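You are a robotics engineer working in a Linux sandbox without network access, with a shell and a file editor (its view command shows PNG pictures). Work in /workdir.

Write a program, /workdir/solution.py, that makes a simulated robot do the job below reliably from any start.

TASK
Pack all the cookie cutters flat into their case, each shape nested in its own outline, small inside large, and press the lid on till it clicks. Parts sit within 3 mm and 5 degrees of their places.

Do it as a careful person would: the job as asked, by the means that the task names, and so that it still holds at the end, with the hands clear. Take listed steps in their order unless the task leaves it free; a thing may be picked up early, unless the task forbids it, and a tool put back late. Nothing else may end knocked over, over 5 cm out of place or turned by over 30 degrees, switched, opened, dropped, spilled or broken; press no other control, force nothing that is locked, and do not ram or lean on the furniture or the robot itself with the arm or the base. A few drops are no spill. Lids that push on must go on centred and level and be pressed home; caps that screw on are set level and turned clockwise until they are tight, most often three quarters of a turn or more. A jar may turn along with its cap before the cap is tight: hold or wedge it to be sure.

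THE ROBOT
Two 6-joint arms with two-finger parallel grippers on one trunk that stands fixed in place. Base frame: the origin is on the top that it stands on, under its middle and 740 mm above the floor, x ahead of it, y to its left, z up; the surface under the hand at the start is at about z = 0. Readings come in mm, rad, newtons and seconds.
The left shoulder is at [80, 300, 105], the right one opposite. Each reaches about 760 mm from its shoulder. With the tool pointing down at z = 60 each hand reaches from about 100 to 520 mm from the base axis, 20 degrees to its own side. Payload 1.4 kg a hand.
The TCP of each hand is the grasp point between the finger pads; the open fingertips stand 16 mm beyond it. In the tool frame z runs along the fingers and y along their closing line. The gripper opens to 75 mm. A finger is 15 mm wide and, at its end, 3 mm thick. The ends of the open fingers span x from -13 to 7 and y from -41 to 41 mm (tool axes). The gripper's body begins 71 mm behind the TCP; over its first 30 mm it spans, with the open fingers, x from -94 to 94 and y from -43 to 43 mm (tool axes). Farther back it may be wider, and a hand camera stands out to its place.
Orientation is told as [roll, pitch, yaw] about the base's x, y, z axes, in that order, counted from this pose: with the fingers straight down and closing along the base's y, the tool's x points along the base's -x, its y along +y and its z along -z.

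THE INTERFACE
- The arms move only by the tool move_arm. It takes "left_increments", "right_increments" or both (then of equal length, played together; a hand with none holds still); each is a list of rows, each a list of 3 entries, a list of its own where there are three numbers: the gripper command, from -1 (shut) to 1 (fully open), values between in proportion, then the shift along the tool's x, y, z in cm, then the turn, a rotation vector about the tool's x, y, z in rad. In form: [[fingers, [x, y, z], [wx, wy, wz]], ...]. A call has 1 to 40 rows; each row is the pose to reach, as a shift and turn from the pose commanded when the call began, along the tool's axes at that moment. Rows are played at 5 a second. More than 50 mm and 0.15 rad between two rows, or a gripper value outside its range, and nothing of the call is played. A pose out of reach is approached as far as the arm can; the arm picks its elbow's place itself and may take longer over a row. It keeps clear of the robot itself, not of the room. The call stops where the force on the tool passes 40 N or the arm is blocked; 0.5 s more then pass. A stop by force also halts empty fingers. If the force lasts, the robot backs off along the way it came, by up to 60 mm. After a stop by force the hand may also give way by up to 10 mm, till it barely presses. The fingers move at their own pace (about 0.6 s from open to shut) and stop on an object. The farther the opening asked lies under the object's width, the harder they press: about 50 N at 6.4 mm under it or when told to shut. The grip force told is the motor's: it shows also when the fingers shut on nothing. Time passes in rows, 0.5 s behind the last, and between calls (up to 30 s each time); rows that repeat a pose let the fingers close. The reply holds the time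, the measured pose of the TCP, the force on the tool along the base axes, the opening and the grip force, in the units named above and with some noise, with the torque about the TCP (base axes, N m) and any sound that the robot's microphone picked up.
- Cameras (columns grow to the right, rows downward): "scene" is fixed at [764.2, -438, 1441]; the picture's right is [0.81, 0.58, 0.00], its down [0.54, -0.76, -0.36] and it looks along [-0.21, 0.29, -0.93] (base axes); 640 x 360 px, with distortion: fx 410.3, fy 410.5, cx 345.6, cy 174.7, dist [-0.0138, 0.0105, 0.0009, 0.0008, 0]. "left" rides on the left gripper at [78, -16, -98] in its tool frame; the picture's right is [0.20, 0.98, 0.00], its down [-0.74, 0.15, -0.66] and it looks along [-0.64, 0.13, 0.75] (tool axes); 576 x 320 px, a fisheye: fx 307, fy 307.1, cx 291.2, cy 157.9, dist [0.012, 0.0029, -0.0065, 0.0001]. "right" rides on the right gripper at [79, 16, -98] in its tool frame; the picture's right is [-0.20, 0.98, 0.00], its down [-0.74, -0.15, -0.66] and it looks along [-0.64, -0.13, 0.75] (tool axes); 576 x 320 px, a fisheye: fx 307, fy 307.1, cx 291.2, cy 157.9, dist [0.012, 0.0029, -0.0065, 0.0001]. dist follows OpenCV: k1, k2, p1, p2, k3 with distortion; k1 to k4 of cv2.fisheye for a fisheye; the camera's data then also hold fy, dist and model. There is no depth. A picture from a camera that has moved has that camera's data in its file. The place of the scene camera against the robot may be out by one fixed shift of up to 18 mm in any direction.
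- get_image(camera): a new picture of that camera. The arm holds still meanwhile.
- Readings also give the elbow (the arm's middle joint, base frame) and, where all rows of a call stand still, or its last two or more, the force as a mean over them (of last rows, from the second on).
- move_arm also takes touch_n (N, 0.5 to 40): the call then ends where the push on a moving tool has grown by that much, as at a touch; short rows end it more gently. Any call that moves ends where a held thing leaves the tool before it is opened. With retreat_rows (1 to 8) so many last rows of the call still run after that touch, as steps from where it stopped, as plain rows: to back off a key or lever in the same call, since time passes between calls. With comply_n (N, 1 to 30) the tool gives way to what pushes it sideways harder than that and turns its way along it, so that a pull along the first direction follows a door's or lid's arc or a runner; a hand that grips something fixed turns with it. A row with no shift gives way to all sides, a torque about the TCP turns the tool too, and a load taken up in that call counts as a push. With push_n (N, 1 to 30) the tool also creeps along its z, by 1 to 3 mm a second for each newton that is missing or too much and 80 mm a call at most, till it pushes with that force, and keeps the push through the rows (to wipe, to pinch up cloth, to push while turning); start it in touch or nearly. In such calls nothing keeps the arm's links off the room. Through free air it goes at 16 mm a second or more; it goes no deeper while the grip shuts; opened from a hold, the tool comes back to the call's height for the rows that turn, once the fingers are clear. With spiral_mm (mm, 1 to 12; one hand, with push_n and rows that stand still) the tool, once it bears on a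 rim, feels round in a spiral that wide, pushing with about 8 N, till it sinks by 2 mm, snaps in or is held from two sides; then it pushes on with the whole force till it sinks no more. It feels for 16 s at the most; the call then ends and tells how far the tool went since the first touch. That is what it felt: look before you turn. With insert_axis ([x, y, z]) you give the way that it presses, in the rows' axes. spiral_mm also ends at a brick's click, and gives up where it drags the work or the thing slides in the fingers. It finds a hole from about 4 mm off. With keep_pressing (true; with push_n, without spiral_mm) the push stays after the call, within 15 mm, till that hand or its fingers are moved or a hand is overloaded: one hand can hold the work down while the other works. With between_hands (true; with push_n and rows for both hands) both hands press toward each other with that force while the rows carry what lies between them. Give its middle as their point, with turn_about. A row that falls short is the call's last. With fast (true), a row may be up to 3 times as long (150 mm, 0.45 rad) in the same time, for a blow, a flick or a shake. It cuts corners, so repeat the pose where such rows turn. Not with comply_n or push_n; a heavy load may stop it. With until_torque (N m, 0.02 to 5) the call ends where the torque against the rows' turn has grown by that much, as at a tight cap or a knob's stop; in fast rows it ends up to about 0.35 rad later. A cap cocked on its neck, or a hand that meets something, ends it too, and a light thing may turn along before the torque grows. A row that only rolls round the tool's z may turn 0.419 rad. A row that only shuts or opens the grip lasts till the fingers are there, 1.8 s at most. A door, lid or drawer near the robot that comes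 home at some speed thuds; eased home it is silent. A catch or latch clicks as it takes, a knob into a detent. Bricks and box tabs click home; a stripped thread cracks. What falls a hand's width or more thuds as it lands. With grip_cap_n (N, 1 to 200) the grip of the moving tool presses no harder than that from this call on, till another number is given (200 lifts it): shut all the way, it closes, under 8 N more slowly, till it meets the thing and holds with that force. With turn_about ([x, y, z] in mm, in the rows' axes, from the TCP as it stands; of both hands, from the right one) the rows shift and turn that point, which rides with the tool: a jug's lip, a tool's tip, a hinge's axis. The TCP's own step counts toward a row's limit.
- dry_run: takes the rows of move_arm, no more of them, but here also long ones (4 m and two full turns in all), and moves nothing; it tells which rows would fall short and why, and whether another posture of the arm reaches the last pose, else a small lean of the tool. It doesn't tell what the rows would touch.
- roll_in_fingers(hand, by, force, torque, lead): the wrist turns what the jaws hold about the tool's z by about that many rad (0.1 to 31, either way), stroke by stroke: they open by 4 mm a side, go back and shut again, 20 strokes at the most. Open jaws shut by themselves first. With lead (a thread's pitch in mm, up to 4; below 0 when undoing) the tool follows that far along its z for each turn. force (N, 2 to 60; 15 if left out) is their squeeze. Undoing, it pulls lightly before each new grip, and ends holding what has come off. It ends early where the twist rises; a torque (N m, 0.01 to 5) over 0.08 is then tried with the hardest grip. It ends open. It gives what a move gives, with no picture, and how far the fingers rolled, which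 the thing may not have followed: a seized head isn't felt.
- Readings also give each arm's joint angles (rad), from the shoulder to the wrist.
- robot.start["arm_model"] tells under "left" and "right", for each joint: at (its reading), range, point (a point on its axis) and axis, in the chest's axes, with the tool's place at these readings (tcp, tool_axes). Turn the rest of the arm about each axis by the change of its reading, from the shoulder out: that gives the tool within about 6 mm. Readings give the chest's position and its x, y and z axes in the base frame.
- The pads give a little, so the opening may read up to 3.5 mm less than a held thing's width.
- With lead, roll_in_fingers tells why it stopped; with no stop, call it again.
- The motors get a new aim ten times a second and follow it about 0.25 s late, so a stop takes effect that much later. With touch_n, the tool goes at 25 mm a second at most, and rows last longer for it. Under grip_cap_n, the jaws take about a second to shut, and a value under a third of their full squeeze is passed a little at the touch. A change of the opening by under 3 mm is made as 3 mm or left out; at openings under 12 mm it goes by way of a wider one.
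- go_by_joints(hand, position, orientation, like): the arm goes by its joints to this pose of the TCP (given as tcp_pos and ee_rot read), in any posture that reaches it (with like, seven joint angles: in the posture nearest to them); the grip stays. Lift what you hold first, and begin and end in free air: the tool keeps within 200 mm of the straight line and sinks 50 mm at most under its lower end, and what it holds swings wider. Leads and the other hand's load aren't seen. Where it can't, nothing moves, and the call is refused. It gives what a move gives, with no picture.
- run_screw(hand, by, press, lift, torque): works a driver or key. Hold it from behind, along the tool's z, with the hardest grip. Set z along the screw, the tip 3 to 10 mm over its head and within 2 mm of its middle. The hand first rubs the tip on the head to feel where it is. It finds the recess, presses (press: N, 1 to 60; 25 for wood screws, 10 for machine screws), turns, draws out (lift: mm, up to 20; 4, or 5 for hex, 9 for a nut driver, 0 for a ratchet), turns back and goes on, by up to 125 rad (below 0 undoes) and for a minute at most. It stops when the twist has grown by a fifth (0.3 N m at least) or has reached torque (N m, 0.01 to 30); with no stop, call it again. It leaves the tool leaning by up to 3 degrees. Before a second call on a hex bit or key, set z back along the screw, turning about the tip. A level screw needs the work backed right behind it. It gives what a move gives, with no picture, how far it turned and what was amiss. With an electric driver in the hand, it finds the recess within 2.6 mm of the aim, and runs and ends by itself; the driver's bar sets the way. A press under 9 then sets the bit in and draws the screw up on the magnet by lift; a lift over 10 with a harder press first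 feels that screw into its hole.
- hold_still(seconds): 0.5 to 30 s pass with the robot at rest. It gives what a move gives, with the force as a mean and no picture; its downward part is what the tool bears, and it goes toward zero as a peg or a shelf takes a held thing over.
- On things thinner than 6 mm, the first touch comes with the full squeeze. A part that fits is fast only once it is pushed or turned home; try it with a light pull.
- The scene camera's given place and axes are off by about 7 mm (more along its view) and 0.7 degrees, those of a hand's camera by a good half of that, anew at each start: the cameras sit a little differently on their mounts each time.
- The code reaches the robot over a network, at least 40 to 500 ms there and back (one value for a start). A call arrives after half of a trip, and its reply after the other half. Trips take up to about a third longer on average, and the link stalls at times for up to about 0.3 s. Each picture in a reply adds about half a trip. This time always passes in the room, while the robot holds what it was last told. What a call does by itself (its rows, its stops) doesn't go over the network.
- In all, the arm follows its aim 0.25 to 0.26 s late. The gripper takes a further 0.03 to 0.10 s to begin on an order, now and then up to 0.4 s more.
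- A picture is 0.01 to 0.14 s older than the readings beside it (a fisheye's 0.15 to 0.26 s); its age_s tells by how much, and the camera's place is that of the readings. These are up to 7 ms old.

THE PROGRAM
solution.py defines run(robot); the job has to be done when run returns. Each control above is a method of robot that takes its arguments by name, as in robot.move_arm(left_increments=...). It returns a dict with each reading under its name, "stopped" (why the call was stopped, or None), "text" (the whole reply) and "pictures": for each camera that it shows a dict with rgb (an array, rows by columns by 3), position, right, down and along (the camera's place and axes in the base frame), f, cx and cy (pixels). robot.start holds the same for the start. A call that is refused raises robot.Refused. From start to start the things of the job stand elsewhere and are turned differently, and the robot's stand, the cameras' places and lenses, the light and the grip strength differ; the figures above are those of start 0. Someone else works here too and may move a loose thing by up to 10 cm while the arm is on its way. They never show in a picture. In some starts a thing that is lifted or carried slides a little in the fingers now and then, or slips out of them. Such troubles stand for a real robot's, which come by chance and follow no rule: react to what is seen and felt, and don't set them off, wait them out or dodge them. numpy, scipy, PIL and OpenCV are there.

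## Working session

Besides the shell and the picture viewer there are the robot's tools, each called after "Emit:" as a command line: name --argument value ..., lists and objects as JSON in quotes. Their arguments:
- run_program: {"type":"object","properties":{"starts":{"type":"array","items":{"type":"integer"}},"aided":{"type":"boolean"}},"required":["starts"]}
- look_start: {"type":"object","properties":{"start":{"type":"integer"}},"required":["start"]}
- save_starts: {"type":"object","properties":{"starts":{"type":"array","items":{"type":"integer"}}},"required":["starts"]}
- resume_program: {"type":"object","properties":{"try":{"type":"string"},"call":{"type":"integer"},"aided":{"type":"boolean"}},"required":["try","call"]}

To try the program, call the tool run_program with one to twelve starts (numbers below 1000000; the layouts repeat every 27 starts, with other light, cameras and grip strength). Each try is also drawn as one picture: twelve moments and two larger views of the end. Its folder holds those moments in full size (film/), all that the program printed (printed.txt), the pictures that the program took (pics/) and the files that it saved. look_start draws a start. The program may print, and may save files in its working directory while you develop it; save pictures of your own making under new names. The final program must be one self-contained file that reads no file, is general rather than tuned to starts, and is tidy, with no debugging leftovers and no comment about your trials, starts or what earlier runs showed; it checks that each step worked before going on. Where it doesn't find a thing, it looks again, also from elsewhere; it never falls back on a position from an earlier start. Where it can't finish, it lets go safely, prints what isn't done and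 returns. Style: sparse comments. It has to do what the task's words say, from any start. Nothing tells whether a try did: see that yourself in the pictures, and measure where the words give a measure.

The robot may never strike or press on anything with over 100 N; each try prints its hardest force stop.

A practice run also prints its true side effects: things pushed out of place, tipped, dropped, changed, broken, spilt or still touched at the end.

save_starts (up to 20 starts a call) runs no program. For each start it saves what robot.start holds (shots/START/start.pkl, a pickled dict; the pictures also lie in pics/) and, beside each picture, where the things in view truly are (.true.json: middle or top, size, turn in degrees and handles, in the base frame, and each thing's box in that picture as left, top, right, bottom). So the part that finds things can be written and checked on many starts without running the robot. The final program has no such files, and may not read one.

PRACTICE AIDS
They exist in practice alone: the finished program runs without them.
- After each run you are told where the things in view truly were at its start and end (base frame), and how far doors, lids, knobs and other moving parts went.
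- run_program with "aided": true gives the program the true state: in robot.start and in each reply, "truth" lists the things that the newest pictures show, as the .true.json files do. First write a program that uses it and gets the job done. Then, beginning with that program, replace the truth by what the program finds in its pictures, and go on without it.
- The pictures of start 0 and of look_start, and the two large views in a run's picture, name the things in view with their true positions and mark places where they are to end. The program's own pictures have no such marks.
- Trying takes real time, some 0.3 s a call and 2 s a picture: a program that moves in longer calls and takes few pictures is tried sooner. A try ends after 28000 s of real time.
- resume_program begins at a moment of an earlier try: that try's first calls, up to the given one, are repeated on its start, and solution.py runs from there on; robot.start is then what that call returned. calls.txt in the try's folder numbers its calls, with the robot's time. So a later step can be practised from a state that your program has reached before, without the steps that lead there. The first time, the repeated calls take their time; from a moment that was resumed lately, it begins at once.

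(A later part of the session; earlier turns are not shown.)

```bash
cd /workdir && cat src/10_head.py src/15_log.py src/20_parts.py src/30_view.py
```

```text
"""Packs nested cookie cutters into their case and presses the lid on.

Lengths are in mm, angles in rad. Poses are 4x4 matrices.
"""
import functools
import itertools

import cv2
import numpy as np
from scipy.spatial.transform import Rotation

PI = np.pi
UP = np.array([0., 0., 1.])


class Trouble(Exception):
    """A step did not work."""


# ---------------------------------------------------------------- geometry

def pose(p=(0, 0, 0), turn=(0, 0, 0)):
    T = np.eye(4)
    T[:3, :3] = cv2.Rodrigues(np.array(turn, float))[0]
    T[:3, 3] = p
    return T


def flat(x, y, yaw=0., z=0.):
    return pose((x, y, z), (0, 0, yaw))


def inv(T):
    out = np.eye(4)
    out[:3, :3] = T[:3, :3].T
    out[:3, 3] = -T[:3, 3] @ T[:3, :3]
    return out


def apply(T, X):
    return np.asarray(X, float) @ T[:3, :3].T + T[:3, 3]


def turn_of(T):
    return Rotation.from_matrix(T[:3, :3]).as_rotvec()


def twist(T):
    return np.r_[T[:3, 3], turn_of(T)]


def yaw_of(T):
    return np.arctan2(T[1, 0] - T[0, 1], T[0, 0] + T[1, 1])


def tilt_of(T):
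    return np.arccos(np.clip(T[2, 2], -1, 1))


def levelled(T, z=0.):
    return flat(T[0, 3], T[1, 3], yaw_of(T), z)


def raised(T, dz):
    return pose((0, 0, dz)) @ T


def gap(A, B):
    """Distance and angle between two poses."""
    d = twist(inv(A) @ B)
    return norm(d[:3]), norm(d[3:])


def blend(A, B, s):
    T = A @ pose(turn=s * turn_of(inv(A) @ B))
    T[:3, 3] = A[:3, 3] + s * (B[:3, 3] - A[:3, 3])
    return T


def wrap(a, period=2 * PI):
    return (a + period / 2) % period - period / 2


def norm(v):
    return np.linalg.norm(v, axis=-1)


def unit(v):
    return v / (norm(v)[..., None] + 1e-12)


def unit_at(angle):
    return np.array([np.cos(angle), np.sin(angle)])


def dot(a, b):
    return (a * b).sum(-1)


def ramp(v, low, high):
    return np.clip((v - low) / (high - low), 0, 1)


def circle(radius, count=24):
    a = np.arange(count) * 2 * PI / count
    return radius * np.c_[np.cos(a), np.sin(a)]


def square(half):
    return half * np.array([[1., 1], [-1, 1], [-1, -1], [1, -1]])


def dense(P, count):
    """A polygon with that many points on each side."""
    return np.vstack([P + s * (np.roll(P, -1, 0) - P) for s in np.arange(count) / count])


def grown(P, d):
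    """A counter-clockwise polygon with its sides moved outward by d."""
    n = unit(np.roll(P, -1, 0) - P)[:, ::-1] * [1, -1]
    m = np.roll(n, 1, 0)
    return P + d * (n + m) / (1 + dot(n, m))[:, None]


np.set_printoptions(precision=1, suppress=True, linewidth=200)  #D
LINES = []  #D
def log(*a, quiet=False): LINES.append(' '.join(f'{x:.2f}' if isinstance(x, (float, np.floating)) else str(x) for x in a))  #D
# ---------------------------------------------------------------- the parts

WALL, HEIGHT, NEST_STEP = 2., 22., 3.5
CASE_HALF, CASE_FOOT, CASE_FLOOR, CASE_RIDGE, CASE_RIM = 95.8, 3., 8., 13., 34.6
LID_HALF, LID_TOP, KNOB_RADIUS, KNOB_FOOT, KNOB_TOP = 100., 13.5, 16.2, 34., 42.
COLOURS = ('red', 'yellow', 'blue', 'white')
SIZES = ('large', 'medium', 'small', 'tiny')
POCKETS = {'star': (-45., 45.), 'heart': (45., 45.), 'round': (-45., -45.), 'square': (45., -45.)}
SYMMETRY = {'star': 5, 'heart': 1, 'round': 24, 'square': 4}


def large_outline(shape):
    if shape == 'star':
        return circle(32., 10)[:, ::-1] * [-1, 1] * np.tile([1, .6], 5)[:, None]
    if shape == 'heart':
        a = np.linspace(-PI / 4, 3 * PI / 4, 8)
        lobe = 17.4 * np.c_[np.cos(a), np.sin(a)] + [12.3, 9.75]
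        return np.vstack([[0, -27.15], lobe, lobe[-2::-1] * [-1, 1]])
    return circle(30.2) if shape == 'round' else square(25.5)


def outline_of(shape, level):
    return grown(large_outline(shape), -NEST_STEP * level)


def likeness(rgb, colour):
    """How surely pixels are of a colour, from 0 to 1."""
    r, g, b = np.moveaxis(rgb, -1, 0)
    if colour == 'red':
        return ramp((r - g - .7 * np.abs(g - b)) / (r + 15), .2, .36)
    if colour == 'yellow':
        return ramp((np.minimum(g, .95 * r) - b - 2 * np.maximum(g - r, 0)) / (r + 15), .17, .3)
    if colour == 'blue':
        return ramp((b - (r + g) / 2) / (b + 15), .16, .3)
    return ramp((r + b - 1.9 * g) / (g + 15), -.12, 0) * ramp(g, 70, 130)


HUE = {'red': (1, -.6, -.6), 'yellow': (.5, .5, -1.2), 'blue': (-1.2, 0, 1),
       'white': (.5, 0, .5), 'brown': (-.33, -.33, -.33), 'wood': (0, .7, .3)}


class Body:
    """Upright walls, with sample points on the edges that a picture can show.

    A ring is (outline, wall, foot, top, colour, kind). The top of a 'thin'
    ring shows as one bright band; 'ridge' and 'box' rings show as outlines
    against what lies behind them, a box only on its outside.
    """

    def __init__(self, rings, spacing=2.5):
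        rows, walls = [], []

        def along(P):
            e = np.roll(P, -1, 0) - P
            length = norm(e)
            count = np.maximum(1, np.round((length - 1.5) / spacing).astype(int))
            i = np.repeat(np.arange(len(P)), count)
            f = np.concatenate([(np.arange(k) + .5) / k - .5 for k in count])
            t = unit(e)[i]
            p = P[i] + e[i] / 2 + t * (f * np.maximum(length[i] - 1.5, 0))[:, None]
            return p, t, t[:, ::-1] * [1, -1]

        def add(p, z, tangent, face, other, width=0.):
            zero = np.zeros((len(p), 1))
            vectors = [np.c_[v, zero] if v.ndim == 2 else zero + v for v in (tangent, face, other)]
            rows.append(np.c_[p, zero + z, np.hstack(vectors), zero + width, zero + HUE[colour]])

        for outline, wall, foot, top, colour, kind in rings:
            if kind == 'thin':
                p, t, n = along(grown(outline, -wall / 2))
                add(p, top, t, n, UP, wall)
                self.colour = colour
            for P, side in ((outline, 1), (grown(outline, -wall), -1)):
                walls.append(np.c_[P, np.roll(P, -1, 0) - P, np.tile([foot, top], (len(P), 1))])
                if kind == 'box' and side < 0:
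                    continue
                p, t, n = along(P)
                add(p, foot, t, side * n, -UP)
                if kind != 'thin':
                    add(p, top, t, side * n, UP)
                if side > 0:
                    n = unit(np.roll(P, -1, 0) - P)[:, ::-1] * [1, -1]
                    for z in np.arange(foot + 3, top - 3, 3.2):
                        add(P, z, UP, n, np.roll(n, 1, 0))
        rows = np.vstack(rows)
        self.points, self.tangent, self.face, self.other = np.split(rows[:, :12], 4, axis=1)
        self.width, self.hue = rows[:, 12], rows[:, 13:]
        self.start, self.run, self.span = np.split(np.vstack(walls), 3, axis=1)

    def hides(self, eye, X, beyond):
        """Whether a wall cuts the sight lines from eye to X, up to that share of their length."""
        D, w, e = X - eye, self.start - eye[:2], self.run
        det = np.outer(D[:, 0], e[:, 1]) - np.outer(D[:, 1], e[:, 0]) + 1e-9
        t = (w[:, 0] * e[:, 1] - w[:, 1] * e[:, 0]) / det
        u = (np.outer(D[:, 1], w[:, 0]) - np.outer(D[:, 0], w[:, 1])) / det
        z = eye[2] + t * D[:, 2:]
        return ((u >= 0) & (u <= 1) & (t > 0) & (t < beyond)
                & (z > self.span[:, 0]) & (z < self.span[:, 1])).any(1)

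    def visible(self, eye):
        """The samples that show from eye, and the way out of the body across each."""
        V = eye - self.points
        i = np.flatnonzero(((dot(V, self.face) > 0) != (dot(V, self.other) > 0)) | (self.width > 0))
        band, X = self.width[i] > 0, self.points[i]
        out = unit(np.cross(self.tangent[i], V[i]))
        out *= np.sign(dot(out, self.face[i] + self.other[i] * ~band[:, None]))[:, None]
        ok = np.empty(len(i), bool)
        ok[band] = ~self.hides(eye, X[band], .995)
        ok[~band] = ~self.hides(eye, (X + .7 * out)[~band], 2) & ~self.hides(eye, X[~band], .97)
        return i[ok], out[ok]


@functools.lru_cache(None)
def case_body():
    rings = [(grown(large_outline(shape), 5.1) + at, 3.5, CASE_FLOOR, CASE_RIDGE, 'brown', 'ridge')
             for shape, at in POCKETS.items()]
    return Body(rings + [(square(CASE_HALF), 3., CASE_FOOT, CASE_RIM, 'white', 'box')], 3.5)


class LidBody(Body):
    def hides(self, eye, X, beyond):
        t = (LID_TOP - eye[2]) / (X[:, 2] - eye[2])
        hit = eye + t[:, None] * (X - eye)
        return super().hides(eye, X, beyond) | (t > 0) & (t < min(beyond, .99)) & (np.abs(hit[:, :2]).max(1) < LID_HALF)


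@functools.lru_cache(None)
def lid_body():
    return LidBody([(square(LID_HALF), LID_HALF - 1, 0., LID_TOP, 'red', 'box'),
                    (circle(KNOB_RADIUS), KNOB_RADIUS - 1, KNOB_FOOT, KNOB_TOP, 'wood', 'box')], 3.5)


@functools.lru_cache(None)
def cutter_body(shape, level):
    return Body([(outline_of(shape, level), WALL, 0., HEIGHT, COLOURS[level], 'thin')], 2.)


# ---------------------------------------------------------------- pictures

BLUR, PALM_ROW = 1.15, 270


class View:
    """A picture with its camera. Poses of things are told in the camera's frame."""

    def __init__(self, picture):
        self.rgb = np.asarray(picture['rgb'], np.float32)
        self.size = np.array(self.rgb.shape[1::-1])
        self.focal = np.array([picture['f'], picture.get('fy', picture['f'])])
        self.centre = np.array([picture['cx'], picture['cy']])
        self.dist = np.r_[picture.get('dist', []), np.zeros(5)]
        self.fisheye = picture.get('model') == 'fisheye'
        u, _, vt = np.linalg.svd(np.array([picture[k] for k in ('right', 'down', 'along')]).T)
        self.told = pose(picture['position'])
        self.told[:3, :3] = u @ vt
        self.blocked = np.zeros(self.rgb.shape[:2], np.float32)
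        self.mount, self.slot = np.eye(4), 0.

    def pixel(self, X):
        k = self.dist
        if self.fisheye:
            r = norm(X[..., :2]) + 1e-9
            a = np.arctan2(r, X[..., 2])
            s = np.minimum(a * a, 2.)
            a = a * (1 + s * (k[0] + s * (k[1] + s * (k[2] + s * k[3]))))
            return X[..., :2] * (a / r)[..., None] * self.focal + self.centre
        x, y = X[..., 0] / X[..., 2], X[..., 1] / X[..., 2]
        s = x * x + y * y
        g = 1 + s * (k[0] + s * (k[1] + s * k[4]))
        return np.stack([x * g + 2 * k[2] * x * y + k[3] * (s + 2 * x * x),
                         y * g + 2 * k[3] * x * y + k[2] * (s + 2 * y * y)], -1) * self.focal + self.centre

    def ray(self, uv):
        m = (np.asarray(uv, float) - self.centre) / self.focal
        for _ in range(6):
            r = norm(m)[..., None] + 1e-9
            X = np.concatenate([m * np.sin(r) / r, np.cos(r)] if self.fisheye else [m, r * 0 + 1], -1)
            m = m + (uv - self.pixel(X)) / self.focal
        return unit(X)

    def on_plane(self, camera, uv, z):
        d = self.ray(uv) @ camera[:3, :3].T
        return camera[:3, 3] + d * (z - camera[2, 3]) / np.minimum(d[..., 2:], -1e-3)

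    def inside(self, uv, margin=0):
        return ((uv > margin) & (uv < self.size - 1 - margin)).all(-1)

    def paint(self, solids, corner=(0, 0), size=None, zoom=1):
        """Mask of convex solids, each given by its corners."""
        mask = np.zeros(np.array(self.size if size is None else size)[::-1] * zoom, np.uint8)
        for uv in ((self.pixel(np.asarray(solids)) - corner + .5) * zoom - .5) * 16:
            cv2.fillConvexPoly(mask, cv2.convexHull(uv.round().astype(np.int32)), 1, cv2.LINE_8, 4)
        return mask

    def samples(self, body, T, others=()):
        """The body's edge samples in open view: numbers, pixels and outward normals."""
        i, out = body.visible(inv(T)[:3, 3])
        X = apply(T, body.points[i])
        uv = self.pixel(X)
        n = unit(self.pixel(X + .1 * body.tangent[i] @ T[:3, :3].T) - uv)[:, ::-1] * [1, -1]
        out = out @ T[:3, :3].T
        n *= np.sign(dot(self.pixel(X + .1 * out) - uv, n))[:, None]
        ok = self.inside(uv, 4)
        between_fingers = (np.abs(apply(self.mount, X)[:, 1]) < self.slot) & (uv[:, 1] < PALM_ROW)
        ok[ok] = between_fingers[ok] | (self.blocked[tuple(uv[ok, ::-1].round().astype(int).T)] == 0)
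        for other, place in others:
            back = inv(place)
            for side in (-1.3, 1.3):
                ok[ok] = ~other.hides(back[:3, 3], apply(back, (X + side * out)[ok]), .99)
        return i[ok], uv[ok], n[ok]

    def edges(self, body, T, reach, others=(), glossy=False):
        """Seeks each sample's edge along its normal, up to reach pixels away."""
        i, uv, n = self.samples(body, T, others)
        if len(i) < 8:
            return i[:0], uv[:0], n[:0], len(i)
        band = body.width[i] > 0
        side = apply(T, body.points[i] + body.face[i] * body.width[i, None] / 2)
        half = np.where(band, np.maximum(np.abs(dot(self.pixel(side) - uv, n)), .9), 0)
        shifts = np.arange(-reach - .5, reach + .51, .5)
        steps = np.arange(-reach - 7, reach + 7.01, .5)
        line = uv[:, None] + steps[:, None] * n[:, None]
        across = (n[:, ::-1] * [1, -1])[:, None]
        profile = sum(cv2.remap(self.rgb, (line + k * across).astype(np.float32), None, cv2.INTER_CUBIC,
                                borderMode=cv2.BORDER_REPLICATE) for k in (-1, 0, 1)) / 3
        slope = np.gradient(profile, .5, axis=1)
        x = (steps - shifts[:, None]).astype(np.float32)
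        outer, inner = (np.exp(-.5 * ((x - h[:, None, None].astype(np.float32)) / BLUR) ** 2) @ slope / 2
                        for h in (half, -half))
        overlap = np.exp(-(np.maximum(half, .9) / BLUR) ** 2)[:, None]
        power = dot(outer, outer)
        both = (power + dot(inner, inner) - 2 * overlap * dot(outer, inner)) / (1 - overlap ** 2)
        power = np.where(band[:, None], both, power)
        gate = ramp(-dot(outer, body.hue[i][:, None]) / np.sqrt(power + 1), 0, .33)
        if band.any():
            middle = profile[band, 13:-13]
            bright = likeness(middle, body.colour) * middle.max(-1)
            gate[band] = (bright / np.maximum(bright.max(1, keepdims=True), 50)) ** 3
            if glossy:
                pale, k = profile[band].min(-1), np.arange(13, len(steps) - 13)
                aside = np.minimum(2 * half[band] + 4, 13).astype(int)[:, None]
                glare = pale[:, k] - np.maximum(*(np.take_along_axis(pale, k + way * aside, 1) for way in (-1, 1)))
                gate[band] = np.maximum(gate[band], .8 * ramp(glare, 15, 45) * ramp(pale[:, k], 90, 140))
        peak = (power[:, 1:-1] >= power[:, :-2]) & (power[:, 1:-1] > power[:, 2:])
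        score = peak * (np.sqrt(power) * gate * np.exp(-.5 * (shifts / reach) ** 2))[:, 1:-1]
        j, k = score.argmax(1) + 1, np.arange(len(i))
        a, b, c = power[k, j - 1], power[k, j], power[k, j + 1]
        shift = shifts[j] + np.clip(.25 * (a - c) / (a - 2 * b + c - 1e-6), -.5, .5)
        ok = score.max(1) > 6
        return i[ok], (uv + shift[:, None] * n)[ok], n[ok], len(i)

    def fit(self, body, T, spread, reaches=(6, 4, 3, 2, 2), others=()):
        """Fits the body's pose to its edges, starting from T, which is good to spread in its own axes."""
        fit = self.fit_edges(body, T, spread, reaches, others, False)
        if fit.share < .85 and body.width.any():
            glossy = self.fit_edges(body, T, spread, reaches, others, True)
            return glossy if glossy.share > fit.share + .04 else fit
        return fit

    def fit_edges(self, body, T, spread, reaches, others, glossy):
        start, prior = T, np.diag(1 / np.array(spread, float) ** 2)
        for reach in reaches:
            i, uv, n, count = self.edges(body, T, reach, others, glossy)
            if len(i) < 8:
                return Fit(start, 0., 0, prior)
            P = body.points[i]
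            for _ in range(3):
                miss = dot(self.pixel(apply(T, P)) - uv, n)
                G = (dot(self.pixel(apply(T, P + .01 * np.eye(3)[:, None])) - uv, n) - miss).T / .01
                J = np.c_[G, np.cross(P, G)]
                weight = 1 / ((reach / 5) ** 2 + miss ** 2) / 2
                H = (J.T * weight) @ J + prior
                d = -np.linalg.solve(H, J.T @ (weight * miss) + prior @ twist(inv(start) @ T))
                T = T @ pose(d[:3], d[3:])
        good = int((np.abs(miss) < .7).sum())
        return Fit(T, good / count, good, H)

    def slide(self, body, T, reach, others=()):
        """T swung about the camera to where the body's outline meets most edges."""
        i, uv, n = self.samples(body, T, others)
        keep = (body.width[i] == 0) | (dot(inv(T)[:3, 3] - body.points[i], body.face[i]) < 0)
        i, uv, n = i[keep], uv[keep], n[keep]
        span = np.arange(-reach, reach + 1, 2.)
        grid = np.stack(np.meshgrid(span, span), -1).reshape(-1, 2)
        score = np.zeros(len(grid))
        for hue in np.unique(body.hue[i], axis=0):
            k = (body.hue[i] == hue).all(1)
            plane = cv2.GaussianBlur(self.rgb @ -hue.astype(np.float32), (0, 0), 2)
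            slope = np.dstack(np.gradient(plane)[::-1]) * (1 - self.blocked[..., None])
            seen = cv2.remap(slope, (uv[k][:, None] + grid).astype(np.float32), None, cv2.INTER_LINEAR)
            score += np.clip(dot(seen, n[k][:, None]), -8, 8).sum(0)
        middle = uv.mean(0) if len(uv) else self.centre
        return pose(turn=np.cross(self.ray(middle), self.ray(middle + grid[score.argmax()]))) @ T

    def guess_cutters(self, camera, level, shapes, near, radius, foot, covers):
        """Shapes and poses whose silhouettes match the level's colour around a point, the best first."""
        scale, half = 1.5, 48
        span = np.arange(-radius // scale - half, radius // scale + half + 1) * scale
        grid = near + np.stack(np.meshgrid(span, span), -1)
        X = apply(inv(camera), np.dstack([grid, grid[..., 0] * 0 + foot + HEIGHT]))
        uv = self.pixel(X).astype(np.float32)
        shown = self.inside(uv) & (cv2.remap(self.blocked, uv, None, cv2.INTER_NEAREST) == 0) & ~covers(grid)
        ink = (likeness(cv2.remap(self.rgb, uv, None, cv2.INTER_LINEAR), COLOURS[level]) * shown).astype(np.float32)
        balance = np.float32(1.5 * ink - .5 * shown)
        aside = norm(grid - near)[half:-half, half:-half] / radius
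        shrink, middle = HEIGHT / (camera[2, 3] - foot), near
        for _ in range(2):
            guesses = []
            for shape in shapes:
                for yaw in np.arange(0, 2 * PI / SYMMETRY[shape] - .01, PI / 12):
                    top = grown(outline_of(shape, level), -1) @ flat(0, 0, yaw)[:2, :2].T
                    rings = [top + s * shrink * (camera[:2, 3] - middle - top) for s in np.linspace(0, 1, 14)]
                    rings = [np.int32((ring / scale + half) * 16) for ring in rings]
                    mask = cv2.polylines(np.zeros((2 * half + 1,) * 2, np.uint8), rings, True, 1, 2, shift=4)
                    halo = np.float32(cv2.dilate(mask, np.ones((11, 11), np.uint8)) - mask)
                    score = (cv2.matchTemplate(balance, np.float32(mask), cv2.TM_CCORR)
                             - cv2.matchTemplate(ink, halo, cv2.TM_CCORR)) / mask.sum() - .15 * aside
                    at = grid[half:-half, half:-half].reshape(-1, 2)[score.argmax()]
                    guesses.append((score.max(), shape, flat(*at, yaw, foot)))
            guesses.sort(key=lambda guess: -guess[0])
            middle = guesses[0][2][:2, 3]
        return [guess[1:] for guess in guesses if guess[0] > max(.1, guesses[0][0] - .25)]


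class Fit:
    def __init__(self, place, share, count, information):
        self.place, self.share, self.count, self.information = place, share, count, information

    def good(self, share=.55, count=30):
        return self.share >= share and self.count >= count


def best_fit(fits, count=30):
    return max(fits, key=lambda fit: fit.share * (fit.count > count))
```

```bash
cd /workdir && cat src/40_kin.py src/50_arm.py src/60_table.py
```

```text
# ---------------------------------------------------------------- the arms

SHOULDER, UPPER_ARM, FOREARM, FOREARM_BEND, WRIST = 20., 264., 252.2, .2402, 73.9
TCP = np.array([44.1, 0., 166.3])
DOWN = pose(turn=(0, PI, 0))
BY_BASE, BY_SHOULDER, BY_WRIST = np.eye(6)[[0, 1, 3]]


class Chain:
    """Kinematics of an arm, with the joints of both arms counted like those of the right one."""

    def __init__(self, start, side):
        model = start['arm_model'][side]
        self.base = np.array(start['chest position']) + np.r_[model['point'][0][:2], model['point'][1][2]]
        limits = np.array(model['range'])[[0, 1, 3, 4, 5, 6]] - np.array([0, 0, 0, 0, PI / 2, 0])[:, None]
        if side == 'left':
            limits[0] = -limits[0, ::-1]
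        self.low, self.high = limits.T
        self.low[2] = FOREARM_BEND + .1

    def joints(self, q):
        """Places of the elbow, the wrist's first joint and its middle."""
        a = np.array([q[1], q[1] + q[2] - FOREARM_BEND, q[1] + q[2] + q[3]])
        links = np.array([UPPER_ARM, FOREARM, WRIST])
        r = SHOULDER + np.cumsum(links * np.sin(a))
        return self.base + np.c_[r * np.cos(q[0]), r * np.sin(q[0]), np.cumsum(links * np.cos(a))]

    def loads(self, q):
        """Measures of the weight that hangs on the shoulder, the elbow and the wrist."""
        elbow, wrist, hand = norm((self.joints(q) - self.base)[:, :2]) * np.r_[np.sign(q[1] + .08), 1, 1]
        hand += 55 * np.sin(q[1] + q[2] + q[3])
        return np.array([hand + .8 * wrist + 1.2 * elbow, hand + .8 * wrist - 1.8 * elbow, hand - wrist]) / 1000

    def forward(self, q):
        T = (pose(self.joints(q)[2], (0, 0, q[0])) @ pose(turn=(0, q[1] + q[2] + q[3], 0))
             @ pose(turn=(q[4], 0, 0)) @ pose(turn=(0, 0, q[5])))
        T[:3, 3] += T[:3, :3] @ TCP
        return T

    def inverse(self, T):
        """Joint angles for a pose; the elbow stays just short of straight where it is too far."""
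        w = apply(T, -TCP) - self.base
        swing = np.arctan2(w[1], w[0])
        M = flat(0, 0, -swing)[:3, :3] @ T[:3, :3]
        pitch = np.arctan2(M[0, 2], M[2, 2]) % (2 * PI)
        r, z = np.hypot(*w[:2]) - SHOULDER - WRIST * np.sin(pitch), w[2] - WRIST * np.cos(pitch)
        bend = np.arccos(np.clip((r * r + z * z - UPPER_ARM ** 2 - FOREARM ** 2) / (2 * UPPER_ARM * FOREARM), -1, .989))
        lift = np.arctan2(r, z) - np.arctan2(FOREARM * np.sin(bend), UPPER_ARM + FOREARM * np.cos(bend))
        return np.array([swing, lift, bend + FOREARM_BEND, pitch - lift - bend - FOREARM_BEND,
                         -np.arcsin(np.clip(M[1, 2], -1, 1)), np.arctan2(M[1, 0], M[1, 1])])

    def jacobian(self, q):
        """Shift and turn of the tool, in its own axes, for each joint."""
        back = inv(self.forward(q))
        return np.array([twist(back @ self.forward(q + 1e-5 * e)) for e in np.eye(6)]).T / 1e-5

    def margin(self, q):
        """How far the joints stay from their ends and the elbow from straight."""
        return min((q - self.low).min(), (self.high - q).min(), (q[2] - FOREARM_BEND - .12) / 2)


def read_pose(reply, side):
    T = pose(reply[side + '_tcp_pos'])
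    T[:3, :3] = Rotation.from_euler('xyz', reply[side + '_ee_rot']).as_matrix() @ DOWN[:3, :3]
    return T


class Joints:
    """Drives an arm by its joint angles, allowing for the friction and the play of its gears."""

    PLAY = np.array([2.6, 0, 0, 0, 0, 0]) / 1000
    GAIN = np.array([.6, .8, 1.1, .45, .4, .6])
    SCATTER = np.array([2.5, 3., 2.8, 1.2, 1.5, 2.5]) / 1000
    STIFFNESS = np.array([80, 80, 80, 12, 10, 10]) * 1000

    def __init__(self, robot, side):
        self.robot, self.side, self.chain = robot, side, Chain(robot.start, side)
        self.drag = np.array([[4, 14, 9, 9, 8, 8], [4, 17, 17, 9, 8, 8]]) / 1000
        self.stick = np.array([[5, 22, 14, 10, 13, 15], [5, 29, 21, 11, 13, 15]]) / 1000
        self.opening, self.q, self.heard = 75., np.zeros(6), ''
        self.read(robot.start)
        self.aim, self.sure = self.motor, False

    def read(self, reply):
        q = np.array(reply[self.side + '_joint angles'])[[0, 1, 3, 4, 5, 6]] - [0, 0, 0, 0, PI / 2, 0]
        if self.side == 'left':
            q *= [-1, 1, 1, 1, -1, -1]
        weight = np.array([10, 10, 10, 1500, 1500, 1500])
        J = self.chain.jacobian(q) * weight[:, None]
        miss = twist(inv(self.chain.forward(q)) @ read_pose(reply, self.side)) * weight
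        self.motor = q + np.linalg.solve(J.T @ J + 2000 ** 2 * np.eye(6), J.T @ miss)
        self.q = np.clip(self.q, self.motor - self.PLAY, self.motor + self.PLAY)
        self.width = reply[self.side + '_finger_gap']
        self.heard += ' '.join(line for line in reply.get('text', '').splitlines() if 'heard' in line)
        self.reply = reply

    def balls(self, q):
        """Centres and radii of balls that enclose the arm."""
        hand = apply(self.chain.forward(q), [[-35, 0, -95], [0, 0, 0], [80, 0, -105]])
        line = np.vstack([self.chain.base * [1, 1, 0], self.chain.base, self.chain.joints(q), hand])
        line = np.c_[line, (35, 40, 42, 40, 45, 60, 40, 30)]
        return (line[:-1] + np.linspace(0, 1, 7)[:, None, None] * np.diff(line, axis=0)).reshape(-1, 4)

    def anchor(self):
        """Makes the commanded pose known again, by an absolute order to stay in place."""
        q = np.clip(self.motor, self.chain.low + [.03, .03, .05, .03, .03, .03], self.chain.high - .03)
        T = self.chain.forward(q)
        angles = Rotation.from_matrix((T @ DOWN)[:3, :3]).as_euler('xyz')
        try:
            self.read(self.robot.go_by_joints(hand=self.side, position=T[:3, 3].tolist(), orientation=angles.tolist(),
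                                              like=list(self.reply[self.side + '_joint angles'])))
        except self.robot.Refused:
            log('ANCHOR refused')  #D
            return
        self.aim, self.sure = q, True

    def rows(self, path):
        back, rows, turn = inv(self.chain.forward(self.aim)), [], np.zeros(3)
        for q in path:
            d = twist(back @ self.chain.forward(q))
            turn = min(d[3:], d[3:] - 2 * PI * unit(d[3:]), key=lambda w: norm(w - turn))
            rows.append([self.opening / 37.5 - 1, (d[:3] / 10).tolist(), turn.tolist()])
        return {self.side + '_increments': rows}

    def objection(self, path):
        """What the robot has against a path: None, or 'way', or 'end' if its last pose is at fault."""
        orders = self.in_range(self.orders(path, 38.)[0])
        text = self.robot.dry_run(**self.rows(orders[::-((len(orders) - 1) // 40 + 1)][::-1]))['text']
        log('dry', text[:200], quiet=True) if 'short' in text else 0  #D
        return None if 'short' not in text else 'end' if 'no clear posture' in text else 'way'

    def in_range(self, path):
        return np.clip(path, self.chain.low + .002, self.chain.high - .002)

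    def play(self, path, **options):
        """Plays joint angles as rows and tells whether they ran to their end."""
        for k in range(0, len(path), 24):
            part = self.in_range(path[k:k + 24])
            self.read(self.robot.move_arm(**self.rows(part), **options))
            self.aim = part[-1]
            if self.reply['stopped'] or 'out of reach' in self.reply['text'] or 'short' in self.reply['text']:
                log('STOP', self.reply['text'].split('_elbow')[-1].replace('\n', ' ')[:400])  #D
                self.aim, self.sure = self.motor, False
                return False
        return True

    def grip(self, opening, **options):
        self.opening = min(opening, 75.)
        self.play([self.aim], **options)

    def spaced(self, path, step, careful=True):
        """The path after its first point, cut into rows of at most step mm."""
        fine = [a + (b - a) * k / 4 for a, b in zip(path, path[1:]) for k in range(4)] + path[-1:]
        poses = [self.chain.forward(q) for q in fine]
        sizes = [max(np.multiply(gap(A, B), (1, 330))) for A, B in zip(poses, poses[1:])]
        # Quick moves of a stretched arm read as a large force.
        sizes = np.maximum(sizes, [np.abs(b - a)[1:3].max() * 300 / max(a[2] - FOREARM_BEND, .15) * careful
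                                   for a, b in zip(fine, fine[1:])])
        length = np.r_[0, np.cumsum(sizes) + 1e-6 * np.arange(1, len(fine))]
        marks = np.linspace(0, length[-1], int(length[-1] / step) + 2)[1:]
        return list(np.array([np.interp(marks, length, column) for column in np.array(fine).T]).T)

    def friction(self, table, way, q):
        """How far an order has to lead each joint that goes that way. The shoulder's friction grows with its load."""
        return way * table[(way < 0).astype(int), range(6)] * [1, 1.25 * self.chain.loads(q)[0] + .25, 1, 1, 1, 1]

    def orders(self, path, step):
        """Rows that lead each joint along a path by its friction, with the joints' last ways and changes."""
        link, way, legs = self.q, np.zeros(6), [[self.aim]]
        for q in path:
            change = q - link
            if (change * way < -.002)[1:3].any():  # a heavy joint has to arrive before it turns back
                legs.append(legs[-1][-1:])
            way = np.where(np.abs(change) > .002, np.sign(change), way)
            link = np.where(np.abs(change) > .002, q, link)
            legs[-1].append(q + self.friction(self.drag, way, q) + way * self.PLAY)
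        return [q for leg in legs for q in self.spaced(leg, step) + leg[-1:] * 2], way, change

    def follow(self, path, step=38., free=True, **options):
        """Runs through joint angles and, in free air, learns the joints' friction from where they stop."""
        orders, way, change = self.orders(path, step)
        self.q = self.q - 10 * way
        done = self.play(orders, **options)
        log('follow', (self.q - path[-1]) * 1000, way.astype(int), quiet=True)  #D
        if done and free:
            short = (path[-1] - self.q) * way * (np.abs(change) > .008)
            self.drag[(way < 0).astype(int), range(6)] += np.clip(.3 * short, -.003, .003)
        return done

    def pressed(self, q, force):
        """The order that makes the tool bear down with that force where it rests at q."""
        return q - force * self.chain.jacobian(q)[:3].T @ self.chain.forward(q)[2, :3] / self.STIFFNESS

    def nudge(self, change, free=True):
        """Shifts joints by small angles with one pulse just past their static friction."""
        before, sign, way, joint = self.motor, np.sign(change), (change < 0).astype(int), np.arange(6)
        turn = np.where(change != 0, self.q + change + sign * self.PLAY - before, 0)
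        peak, end = before + self.friction(self.stick, sign, before) + turn / self.GAIN, before + turn
        if not self.play(self.spaced([self.aim, peak], 46., False) + self.spaced([peak, end], 46., False) + [end]):
            raise Trouble('the arm was stopped')
        short = (end - self.motor) * sign * free
        log('nudge', turn * 1000, (self.motor - before) * 1000, self.stick[way, joint] * abs(sign) * 1000, quiet=True)  #D
        self.stick[way, joint] = np.clip(self.stick[way, joint] + np.clip(.6 * short / self.GAIN, -.006, .005), 0, .06)

    def best_nudge(self, J, miss):
        """The joint shifts that best undo a weighted miss, given that each shift scatters."""
        best, least, size = np.zeros(6), dot(miss, miss), dot(J.T, J.T)
        for used in itertools.product((False, True), repeat=6):
            used = np.array(used)
            if used.any() and not (used[2] and self.q[2] < FOREARM_BEND + .45):  # a stretched elbow jumps
                A, change = J[:, used], np.zeros(6)
                change[used] = np.linalg.solve(A.T @ A + np.diag(.012 * size[used] + 1), A.T @ miss)
                cost = norm(J @ change - miss) ** 2 + dot(size, used * self.SCATTER ** 2 + .012 * change ** 2)
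                if cost < least:
                    best, least = change, cost
        return best


FINGER = np.array([[16, -7.1, 5.5, 2.1], [-15.2, -30, 8, 6.2], [-49.8, -47, 8.3, 20.5], [-63.7, -64, 9.7, 24]])


def finger_solids(side, width):
    """A finger as three wedges, in the tool's frame."""
    cuts = np.array([[[x, side * (width / 2 + .8 + y), z] for x in (back, front) for y in (0, thick)]
                     for z, back, front, thick in FINGER])
    return np.concatenate([cuts[:-1], cuts[1:]], axis=1)


class Arm(Joints):
    """An arm that learns from its camera how its true pose differs from the readings.

    The state of the Kalman filter: joint offsets (6), sag under load (3), the
    camera's seat (6), and x, y, yaw of the case (3) and of one other thing (3).
    """

    SLOT = {'case': slice(15, 18), 'thing': slice(18, 21)}

    def __init__(self, robot, side):
        super().__init__(robot, side)
        self.state = np.r_[np.zeros(6), .018, -.03, .03, np.zeros(12)]
        self.cover = np.diag(np.r_[.002, [.04] * 5, .012, .025, .03, [4.] * 3, [.007] * 3, [1e3] * 6] ** 2)
        self.seat, self.seated = pose((79, 16 if side == 'right' else -16, -98)), False
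        self.last_look = self.q

    def offsets(self, q, state):
        return state[:6] + np.r_[0, state[6:9] * (self.chain.loads(q) - [.6, .35, 0]), 0, 0]

    def tool(self, q=None, state=None):
        q, state = self.q if q is None else q, self.state if state is None else state
        return self.chain.forward(q + self.offsets(q, state))

    def mount(self, state=None):
        state = self.state if state is None else state
        return pose(state[9:12], state[12:15]) @ self.seat

    def camera(self):
        return self.tool() @ self.mount()

    def angles(self, T):
        """The readings at which the tool truly has pose T."""
        q = self.chain.inverse(T)
        return q - self.offsets(q - self.state[:6], self.state)

    def margin(self, T):
        """How far the joints stay from their ends at pose T, both truly and as they read."""
        return min(self.chain.margin(self.angles(T)), (self.chain.inverse(T)[2] - FOREARM_BEND - .1) / 2)

    def loosen(self):
        """Allows for a change of the joints' offsets, as under a new load."""
        self.cover[:6, :6] += np.diag([.002, .008, .008, .012, .008, .008]) ** 2

    def look(self, empty):
        """A picture of the hand's camera, with the gripper marked as blocking it."""
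        view = View(self.robot.get_image(camera=self.side)['pictures'][self.side])
        if not self.seated:
            self.seat, self.seated = inv(read_pose(self.reply, self.side)) @ view.told, True
        moved, self.last_look = np.abs(self.q - self.last_look).sum(), self.q
        self.cover[:12, :12] += np.diag([.002] * 6 + [0] * 3 + [.25] * 3) ** 2 * moved
        if empty and self.width > 12:
            for side in (-1, 1):
                self.find_fingertip(view, finger_solids(side, self.width))
        solids = np.vstack([finger_solids(side, self.width) for side in (-1, 1)])
        mask = view.paint(apply(inv(self.mount()), solids))
        mask[PALM_ROW + 3:, 100:480] = 1
        view.blocked = cv2.dilate(mask, np.ones((7, 7), np.uint8)).astype(np.float32)
        view.mount, view.slot = self.mount(), (self.width / 2 + 2) * (self.width > 28)
        return view

    def correct(self, predict, noise, gate):
        """One iterated Kalman step; predict gives the miss for a state."""
        state = self.state
        for _ in range(3):
            miss = predict(state)
            J = np.array([predict(state + 1e-5 * e) - miss for e in np.eye(len(state))]).T / 1e-5
            S = J @ self.cover @ J.T + noise(J)
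            miss = miss + J @ (self.state - state)
            K = np.linalg.solve(S, J @ self.cover).T
            state = self.state - K @ miss
        if miss @ np.linalg.solve(S, miss) > gate ** 2:
            return False
        self.state, self.cover = state, self.cover - K @ S @ K.T
        return True

    def find_fingertip(self, view, solids):
        """Learns the camera's seat, which changes a little with the posture, from where a fingertip shows."""
        def pixel(state):
            return view.pixel(apply(inv(self.mount(state)), solids[0, :4].mean(0)))

        tip = pixel(self.state)
        u, v = (tip - [20, 16]).astype(int)
        shape = view.paint(apply(inv(self.mount()), solids), (u, v), (40, 44), 8).astype(np.float32)
        shape = cv2.GaussianBlur(cv2.resize(shape, (40, 44), interpolation=cv2.INTER_AREA), (0, 0), .7)
        window = cv2.GaussianBlur(view.rgb[v - 26:v + 70, u - 26:u + 66].max(2), (0, 0), .7)
        edge, slope = np.dstack(np.gradient(-shape)), np.dstack(np.gradient(window))
        slope /= np.sqrt(cv2.dilate(dot(slope, slope), np.ones((5, 5))) + 9)[..., None]
        score = cv2.matchTemplate(slope, edge, cv2.TM_CCORR) * norm(edge).max() / dot(edge, edge).sum()
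        _, best, _, at = cv2.minMaxLoc(cv2.resize(score, None, fx=10, fy=10, interpolation=cv2.INTER_CUBIC))
        seen = tip + (np.array(at) + .5) / 10 - 26.5
        took = best > .92 and self.correct(lambda state: pixel(state) - seen, lambda J: np.eye(2) * .7 ** 2, 4)  #D
        log('tip', best, seen - tip, took, self.state[9:12], quiet=True)  #D
        return  #D
        if best > .92:
            self.correct(lambda state: pixel(state) - seen, lambda J: np.eye(2) * .7 ** 2, 4)

    def place_of(self, slot, state=None):
        return flat(*(self.state if state is None else state)[self.SLOT[slot]])

    def learn(self, slot, fit, fresh=False):
        """Takes in the sight of a thing that stands flat on the table, and tells where it is."""
        def miss(state):
            return twist(inv(fit.place) @ inv(self.tool(self.q, state) @ self.mount(state)) @ self.place_of(slot, state))

        def noise(J):
            play = J[:, :6] * np.array([3, 1, 1, 1.5, 2, 2]) / 1000
            floor = np.array([.3, .3, .6, .006, .006, .004]) ** 2
            return 3 * np.linalg.inv(fit.information) + np.diag(floor) + play @ play.T

        part = self.SLOT[slot]
        self.cover[part, part] += np.diag([1, 1, .02]) ** 2 * (slot == 'thing')
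        if fresh or not self.correct(miss, noise, 6):
            T = self.camera() @ fit.place
            self.state[part] = T[0, 3], T[1, 3], yaw_of(T)
            self.cover[part] = self.cover[:, part] = 0
            self.cover[part, part] = np.diag([100., 100., .3]) ** 2
            self.correct(miss, noise, 6)
        return self.place_of(slot)

    def miss(self, point, goal, q=None):
        """How a frame that rides on the tool lies off a goal, along and about the goal's axes."""
        return twist(inv(goal) @ self.tool(q) @ point)

    def turns_for(self, point, goal, shift):
        """The turns of the base, the shoulder and the wrist that shift such a frame along the goal's axes."""
        joints = np.array([BY_BASE, BY_SHOULDER, BY_WRIST])
        J = np.array([self.miss(point, goal, self.q + 1e-5 * e) - self.miss(point, goal) for e in joints]).T / 1e-5
        return np.linalg.solve(J[:3], shift) @ joints

    def trim(self, point, goal, tolerance, tries=4):
        """Nudges on till the readings have the frame within the tolerance of the goal."""
        for _ in range(tries):
            now = self.miss(point, goal)
            if norm(now / tolerance) < 1:
                break
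            J = np.array([self.miss(point, goal, self.q + 1e-5 * e) - now for e in np.eye(6)]).T / 1e-5
            now[2] = np.clip(now[2], -7, 7)
            change = self.best_nudge(J / np.c_[tolerance], -now / tolerance)
            if not change.any():
                break
            self.nudge(change * min(1, .04 / np.abs(change).max()))

    def shoulder_turn(self, T, drop):
        """The change of the joints that lowers pose T by the shoulder. Near the arm's foot the wrist keeps the way steep."""
        reach = norm(T[:2, 3] - self.chain.base[:2]) - SHOULDER
        if reach < 240:
            return self.turns_for(inv(self.tool()) @ T, pose(T[:3, 3]), (0, 0, -drop)) * (BY_SHOULDER + BY_WRIST)
        return BY_SHOULDER * drop / reach

    def swung(self, T, rise):
        return self.tool(self.q - self.shoulder_turn(T, rise)) @ inv(self.tool()) @ T

    def sink(self, point, goal):
        """Brings a frame to the goal's height by the shoulder, in short steps, unless the other joints yield."""
        start, way = self.q, self.shoulder_turn(goal, 1.)
        for attempt in range(5):
            height = self.miss(point, goal)[2]
            yielded = gap(self.tool(), self.tool(start + way * (self.q - start)[1] / way[1]))[0]
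            if abs(height) < 1.2 or height > 0 and yielded > 1.5:
                break
            self.nudge(way * min(height, 4.), free=attempt == 0)


# ---------------------------------------------------------------- the scene picture

CELL = 3.
GRID = np.stack(np.meshgrid(np.arange(-420, 1020, CELL), np.arange(-900, 900, CELL), indexing='ij'), -1)


def disc(size):
    return cv2.getStructuringElement(cv2.MORPH_ELLIPSE, (int(size / CELL) | 1,) * 2)


def morph(mask, operation, size):
    return cv2.morphologyEx(mask.astype(np.uint8), operation, disc(size)) > 0


def ring_mean(image, inner, outer):
    span = np.arange(-(outer // CELL), outer // CELL + 1) * CELL
    radius = np.hypot(span, span[:, None])
    kernel = ((radius >= inner) & (radius <= outer)).astype(np.float32)
    return cv2.filter2D(image.astype(np.float32), -1, kernel / kernel.sum())


def blobs(mask):
    count, labels = cv2.connectedComponents(mask.astype(np.uint8))
    return [labels == k for k in range(1, count)]


def convex(mask):
    hull = cv2.convexHull(cv2.findNonZero(np.uint8(mask)))
    return cv2.fillConvexPoly(np.zeros(mask.shape, np.uint8), hull, 1) > 0


def in_square(xy, place, half):
    return np.abs((xy - place[:2, 3]) @ place[:2, :2]).max(-1) < half


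def cell(xy):
    return tuple(np.moveaxis(np.clip((xy - GRID[0, 0]) / CELL + .5, 0, np.array(GRID.shape[:2]) - 1).astype(int), -1, 0))


class TopView:
    """The scene picture seen from straight above, sorted by colour against the table's own."""

    def __init__(self, view, camera, balls):
        X = apply(inv(camera), np.dstack([GRID, GRID[..., 0] * 0 + HEIGHT / 2]))
        uv = view.pixel(X)
        shown = view.inside(uv) & (X[..., 2] > 0)
        logs = np.log(cv2.remap(view.rgb, uv.astype(np.float32), None, cv2.INTER_LINEAR) + 10)
        tones = np.dstack([logs[..., 0] - logs[..., 1], logs[..., 1], logs[..., 2] - logs[..., 1]])
        front = shown & (np.abs(GRID - [330, 0]) < [270, 420]).all(-1)
        front &= tones @ [2, 0, 1] < np.percentile(tones[front] @ [2, 0, 1], 55)
        tones -= np.median(tones[front], axis=0)
        plain = shown & (np.abs(tones[..., 0]) < .11) & (np.abs(tones[..., 2]) < .15)
        main = morph(morph(plain & (tones[..., 0] < .085), cv2.MORPH_OPEN, 30), cv2.MORPH_CLOSE, 110)
        self.top = convex(max(blobs(main), key=np.sum))
        weight = (plain & self.top).astype(np.float32)[..., None] + 1e-4
        tones -= cv2.blur(tones * weight, (51, 51)) / cv2.blur(weight, (51, 51))[..., None]
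        red, light, blue = np.moveaxis(tones * shown[..., None], -1, 0)
        self.bare = shown & self.top & (np.abs(red) < .08) & (np.abs(blue) < .1) & (np.abs(light + .1) < .3)
        self.light, self.shown = light, shown
        self.inks = {'red': ramp(red, .15, .35) * ramp(blue, -.12, 0) * ramp(red - blue, .05, .15),
                     'yellow': ramp(-blue, .08, .25) * ramp(red, .03, .12),
                     'blue': ramp(blue, .12, .3) * ramp(-red, -.15, -.05)}
        self.hidden = np.zeros(main.shape, np.uint8)
        eye = camera[:3, 3]
        for x, y, z, radius in balls:
            scale = eye[2] / (eye[2] - z)
            at = (eye[:2] + ([x, y] - eye[:2]) * scale - GRID[0, 0]) / CELL
            cv2.circle(self.hidden, (int(at[1]), int(at[0])), int((radius * scale + 10) / CELL), 1, -1)
        self.hidden = (self.hidden > 0) | ~shown
        self.lid = self.find_square(ramp(red, .3, .5), LID_HALF)
        self.case = self.find_square(ramp(light + 2 * red, .12, .3) * ramp(-red, -.55, -.4), CASE_HALF)

    def find_square(self, ink, half):
        """The pose of the square of that size that the ink fills best, and how well it does."""
        ink = np.where(self.hidden, .3, ink * self.top).astype(np.float32)
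        span = np.arange(-54, 55) * CELL
        local, best = np.stack(np.meshgrid(span, span, indexing='ij'), -1), (None, 0.)
        for yaw in np.arange(0, PI / 2, PI / 48):
            size = np.abs(local @ flat(0, 0, yaw)[:2, :2]).max(-1) - half
            inside, outside = size < 0, (size >= 0) & (size < 18)
            score = cv2.filter2D(ink, -1, np.float32(inside / inside.sum() - .6 * outside / outside.sum()))
            if score.max() > best[1]:
                best = flat(*GRID.reshape(-1, 2)[score.argmax()], yaw), score.max()
        return best

    def cutters(self, covered):
        """Level and place of each ring outside the covered area. A white one shows as a pale rim about a shaded inside."""
        for (place, share), half in ((self.lid, LID_HALF), (self.case, CASE_HALF)):
            if share > .5:
                covered = covered | in_square(GRID, place, half + 12)
        around, rim, found = ring_mean(self.bare, 40, 52), ring_mean(self.light, 14, 21), []
        free = morph(self.top, cv2.MORPH_ERODE, 50) & ~covered & ~self.hidden & (around > .3)
        for level, colour in enumerate(COLOURS):
            if colour == 'white':
                score = cv2.GaussianBlur(rim - ring_mean(self.light, 0, 8), (0, 0), 1)
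                ok = (score > .45) & (rim > -.15) & (around > .6)
            else:
                ink = self.inks[colour] * ~covered
                score = ring_mean(ink, 0, 36 - 4 * level) - ring_mean(ink, 42 - 4 * level, 54 - 4 * level)
                score = cv2.GaussianBlur(score, (0, 0), 2)
                ok = score > .13
            ok &= free & (score == cv2.dilate(score, disc(80)))
            found += [(level, xy) for xy in GRID[ok] if all(norm(xy - other) > 40 for _, other in found)]
        return found
```

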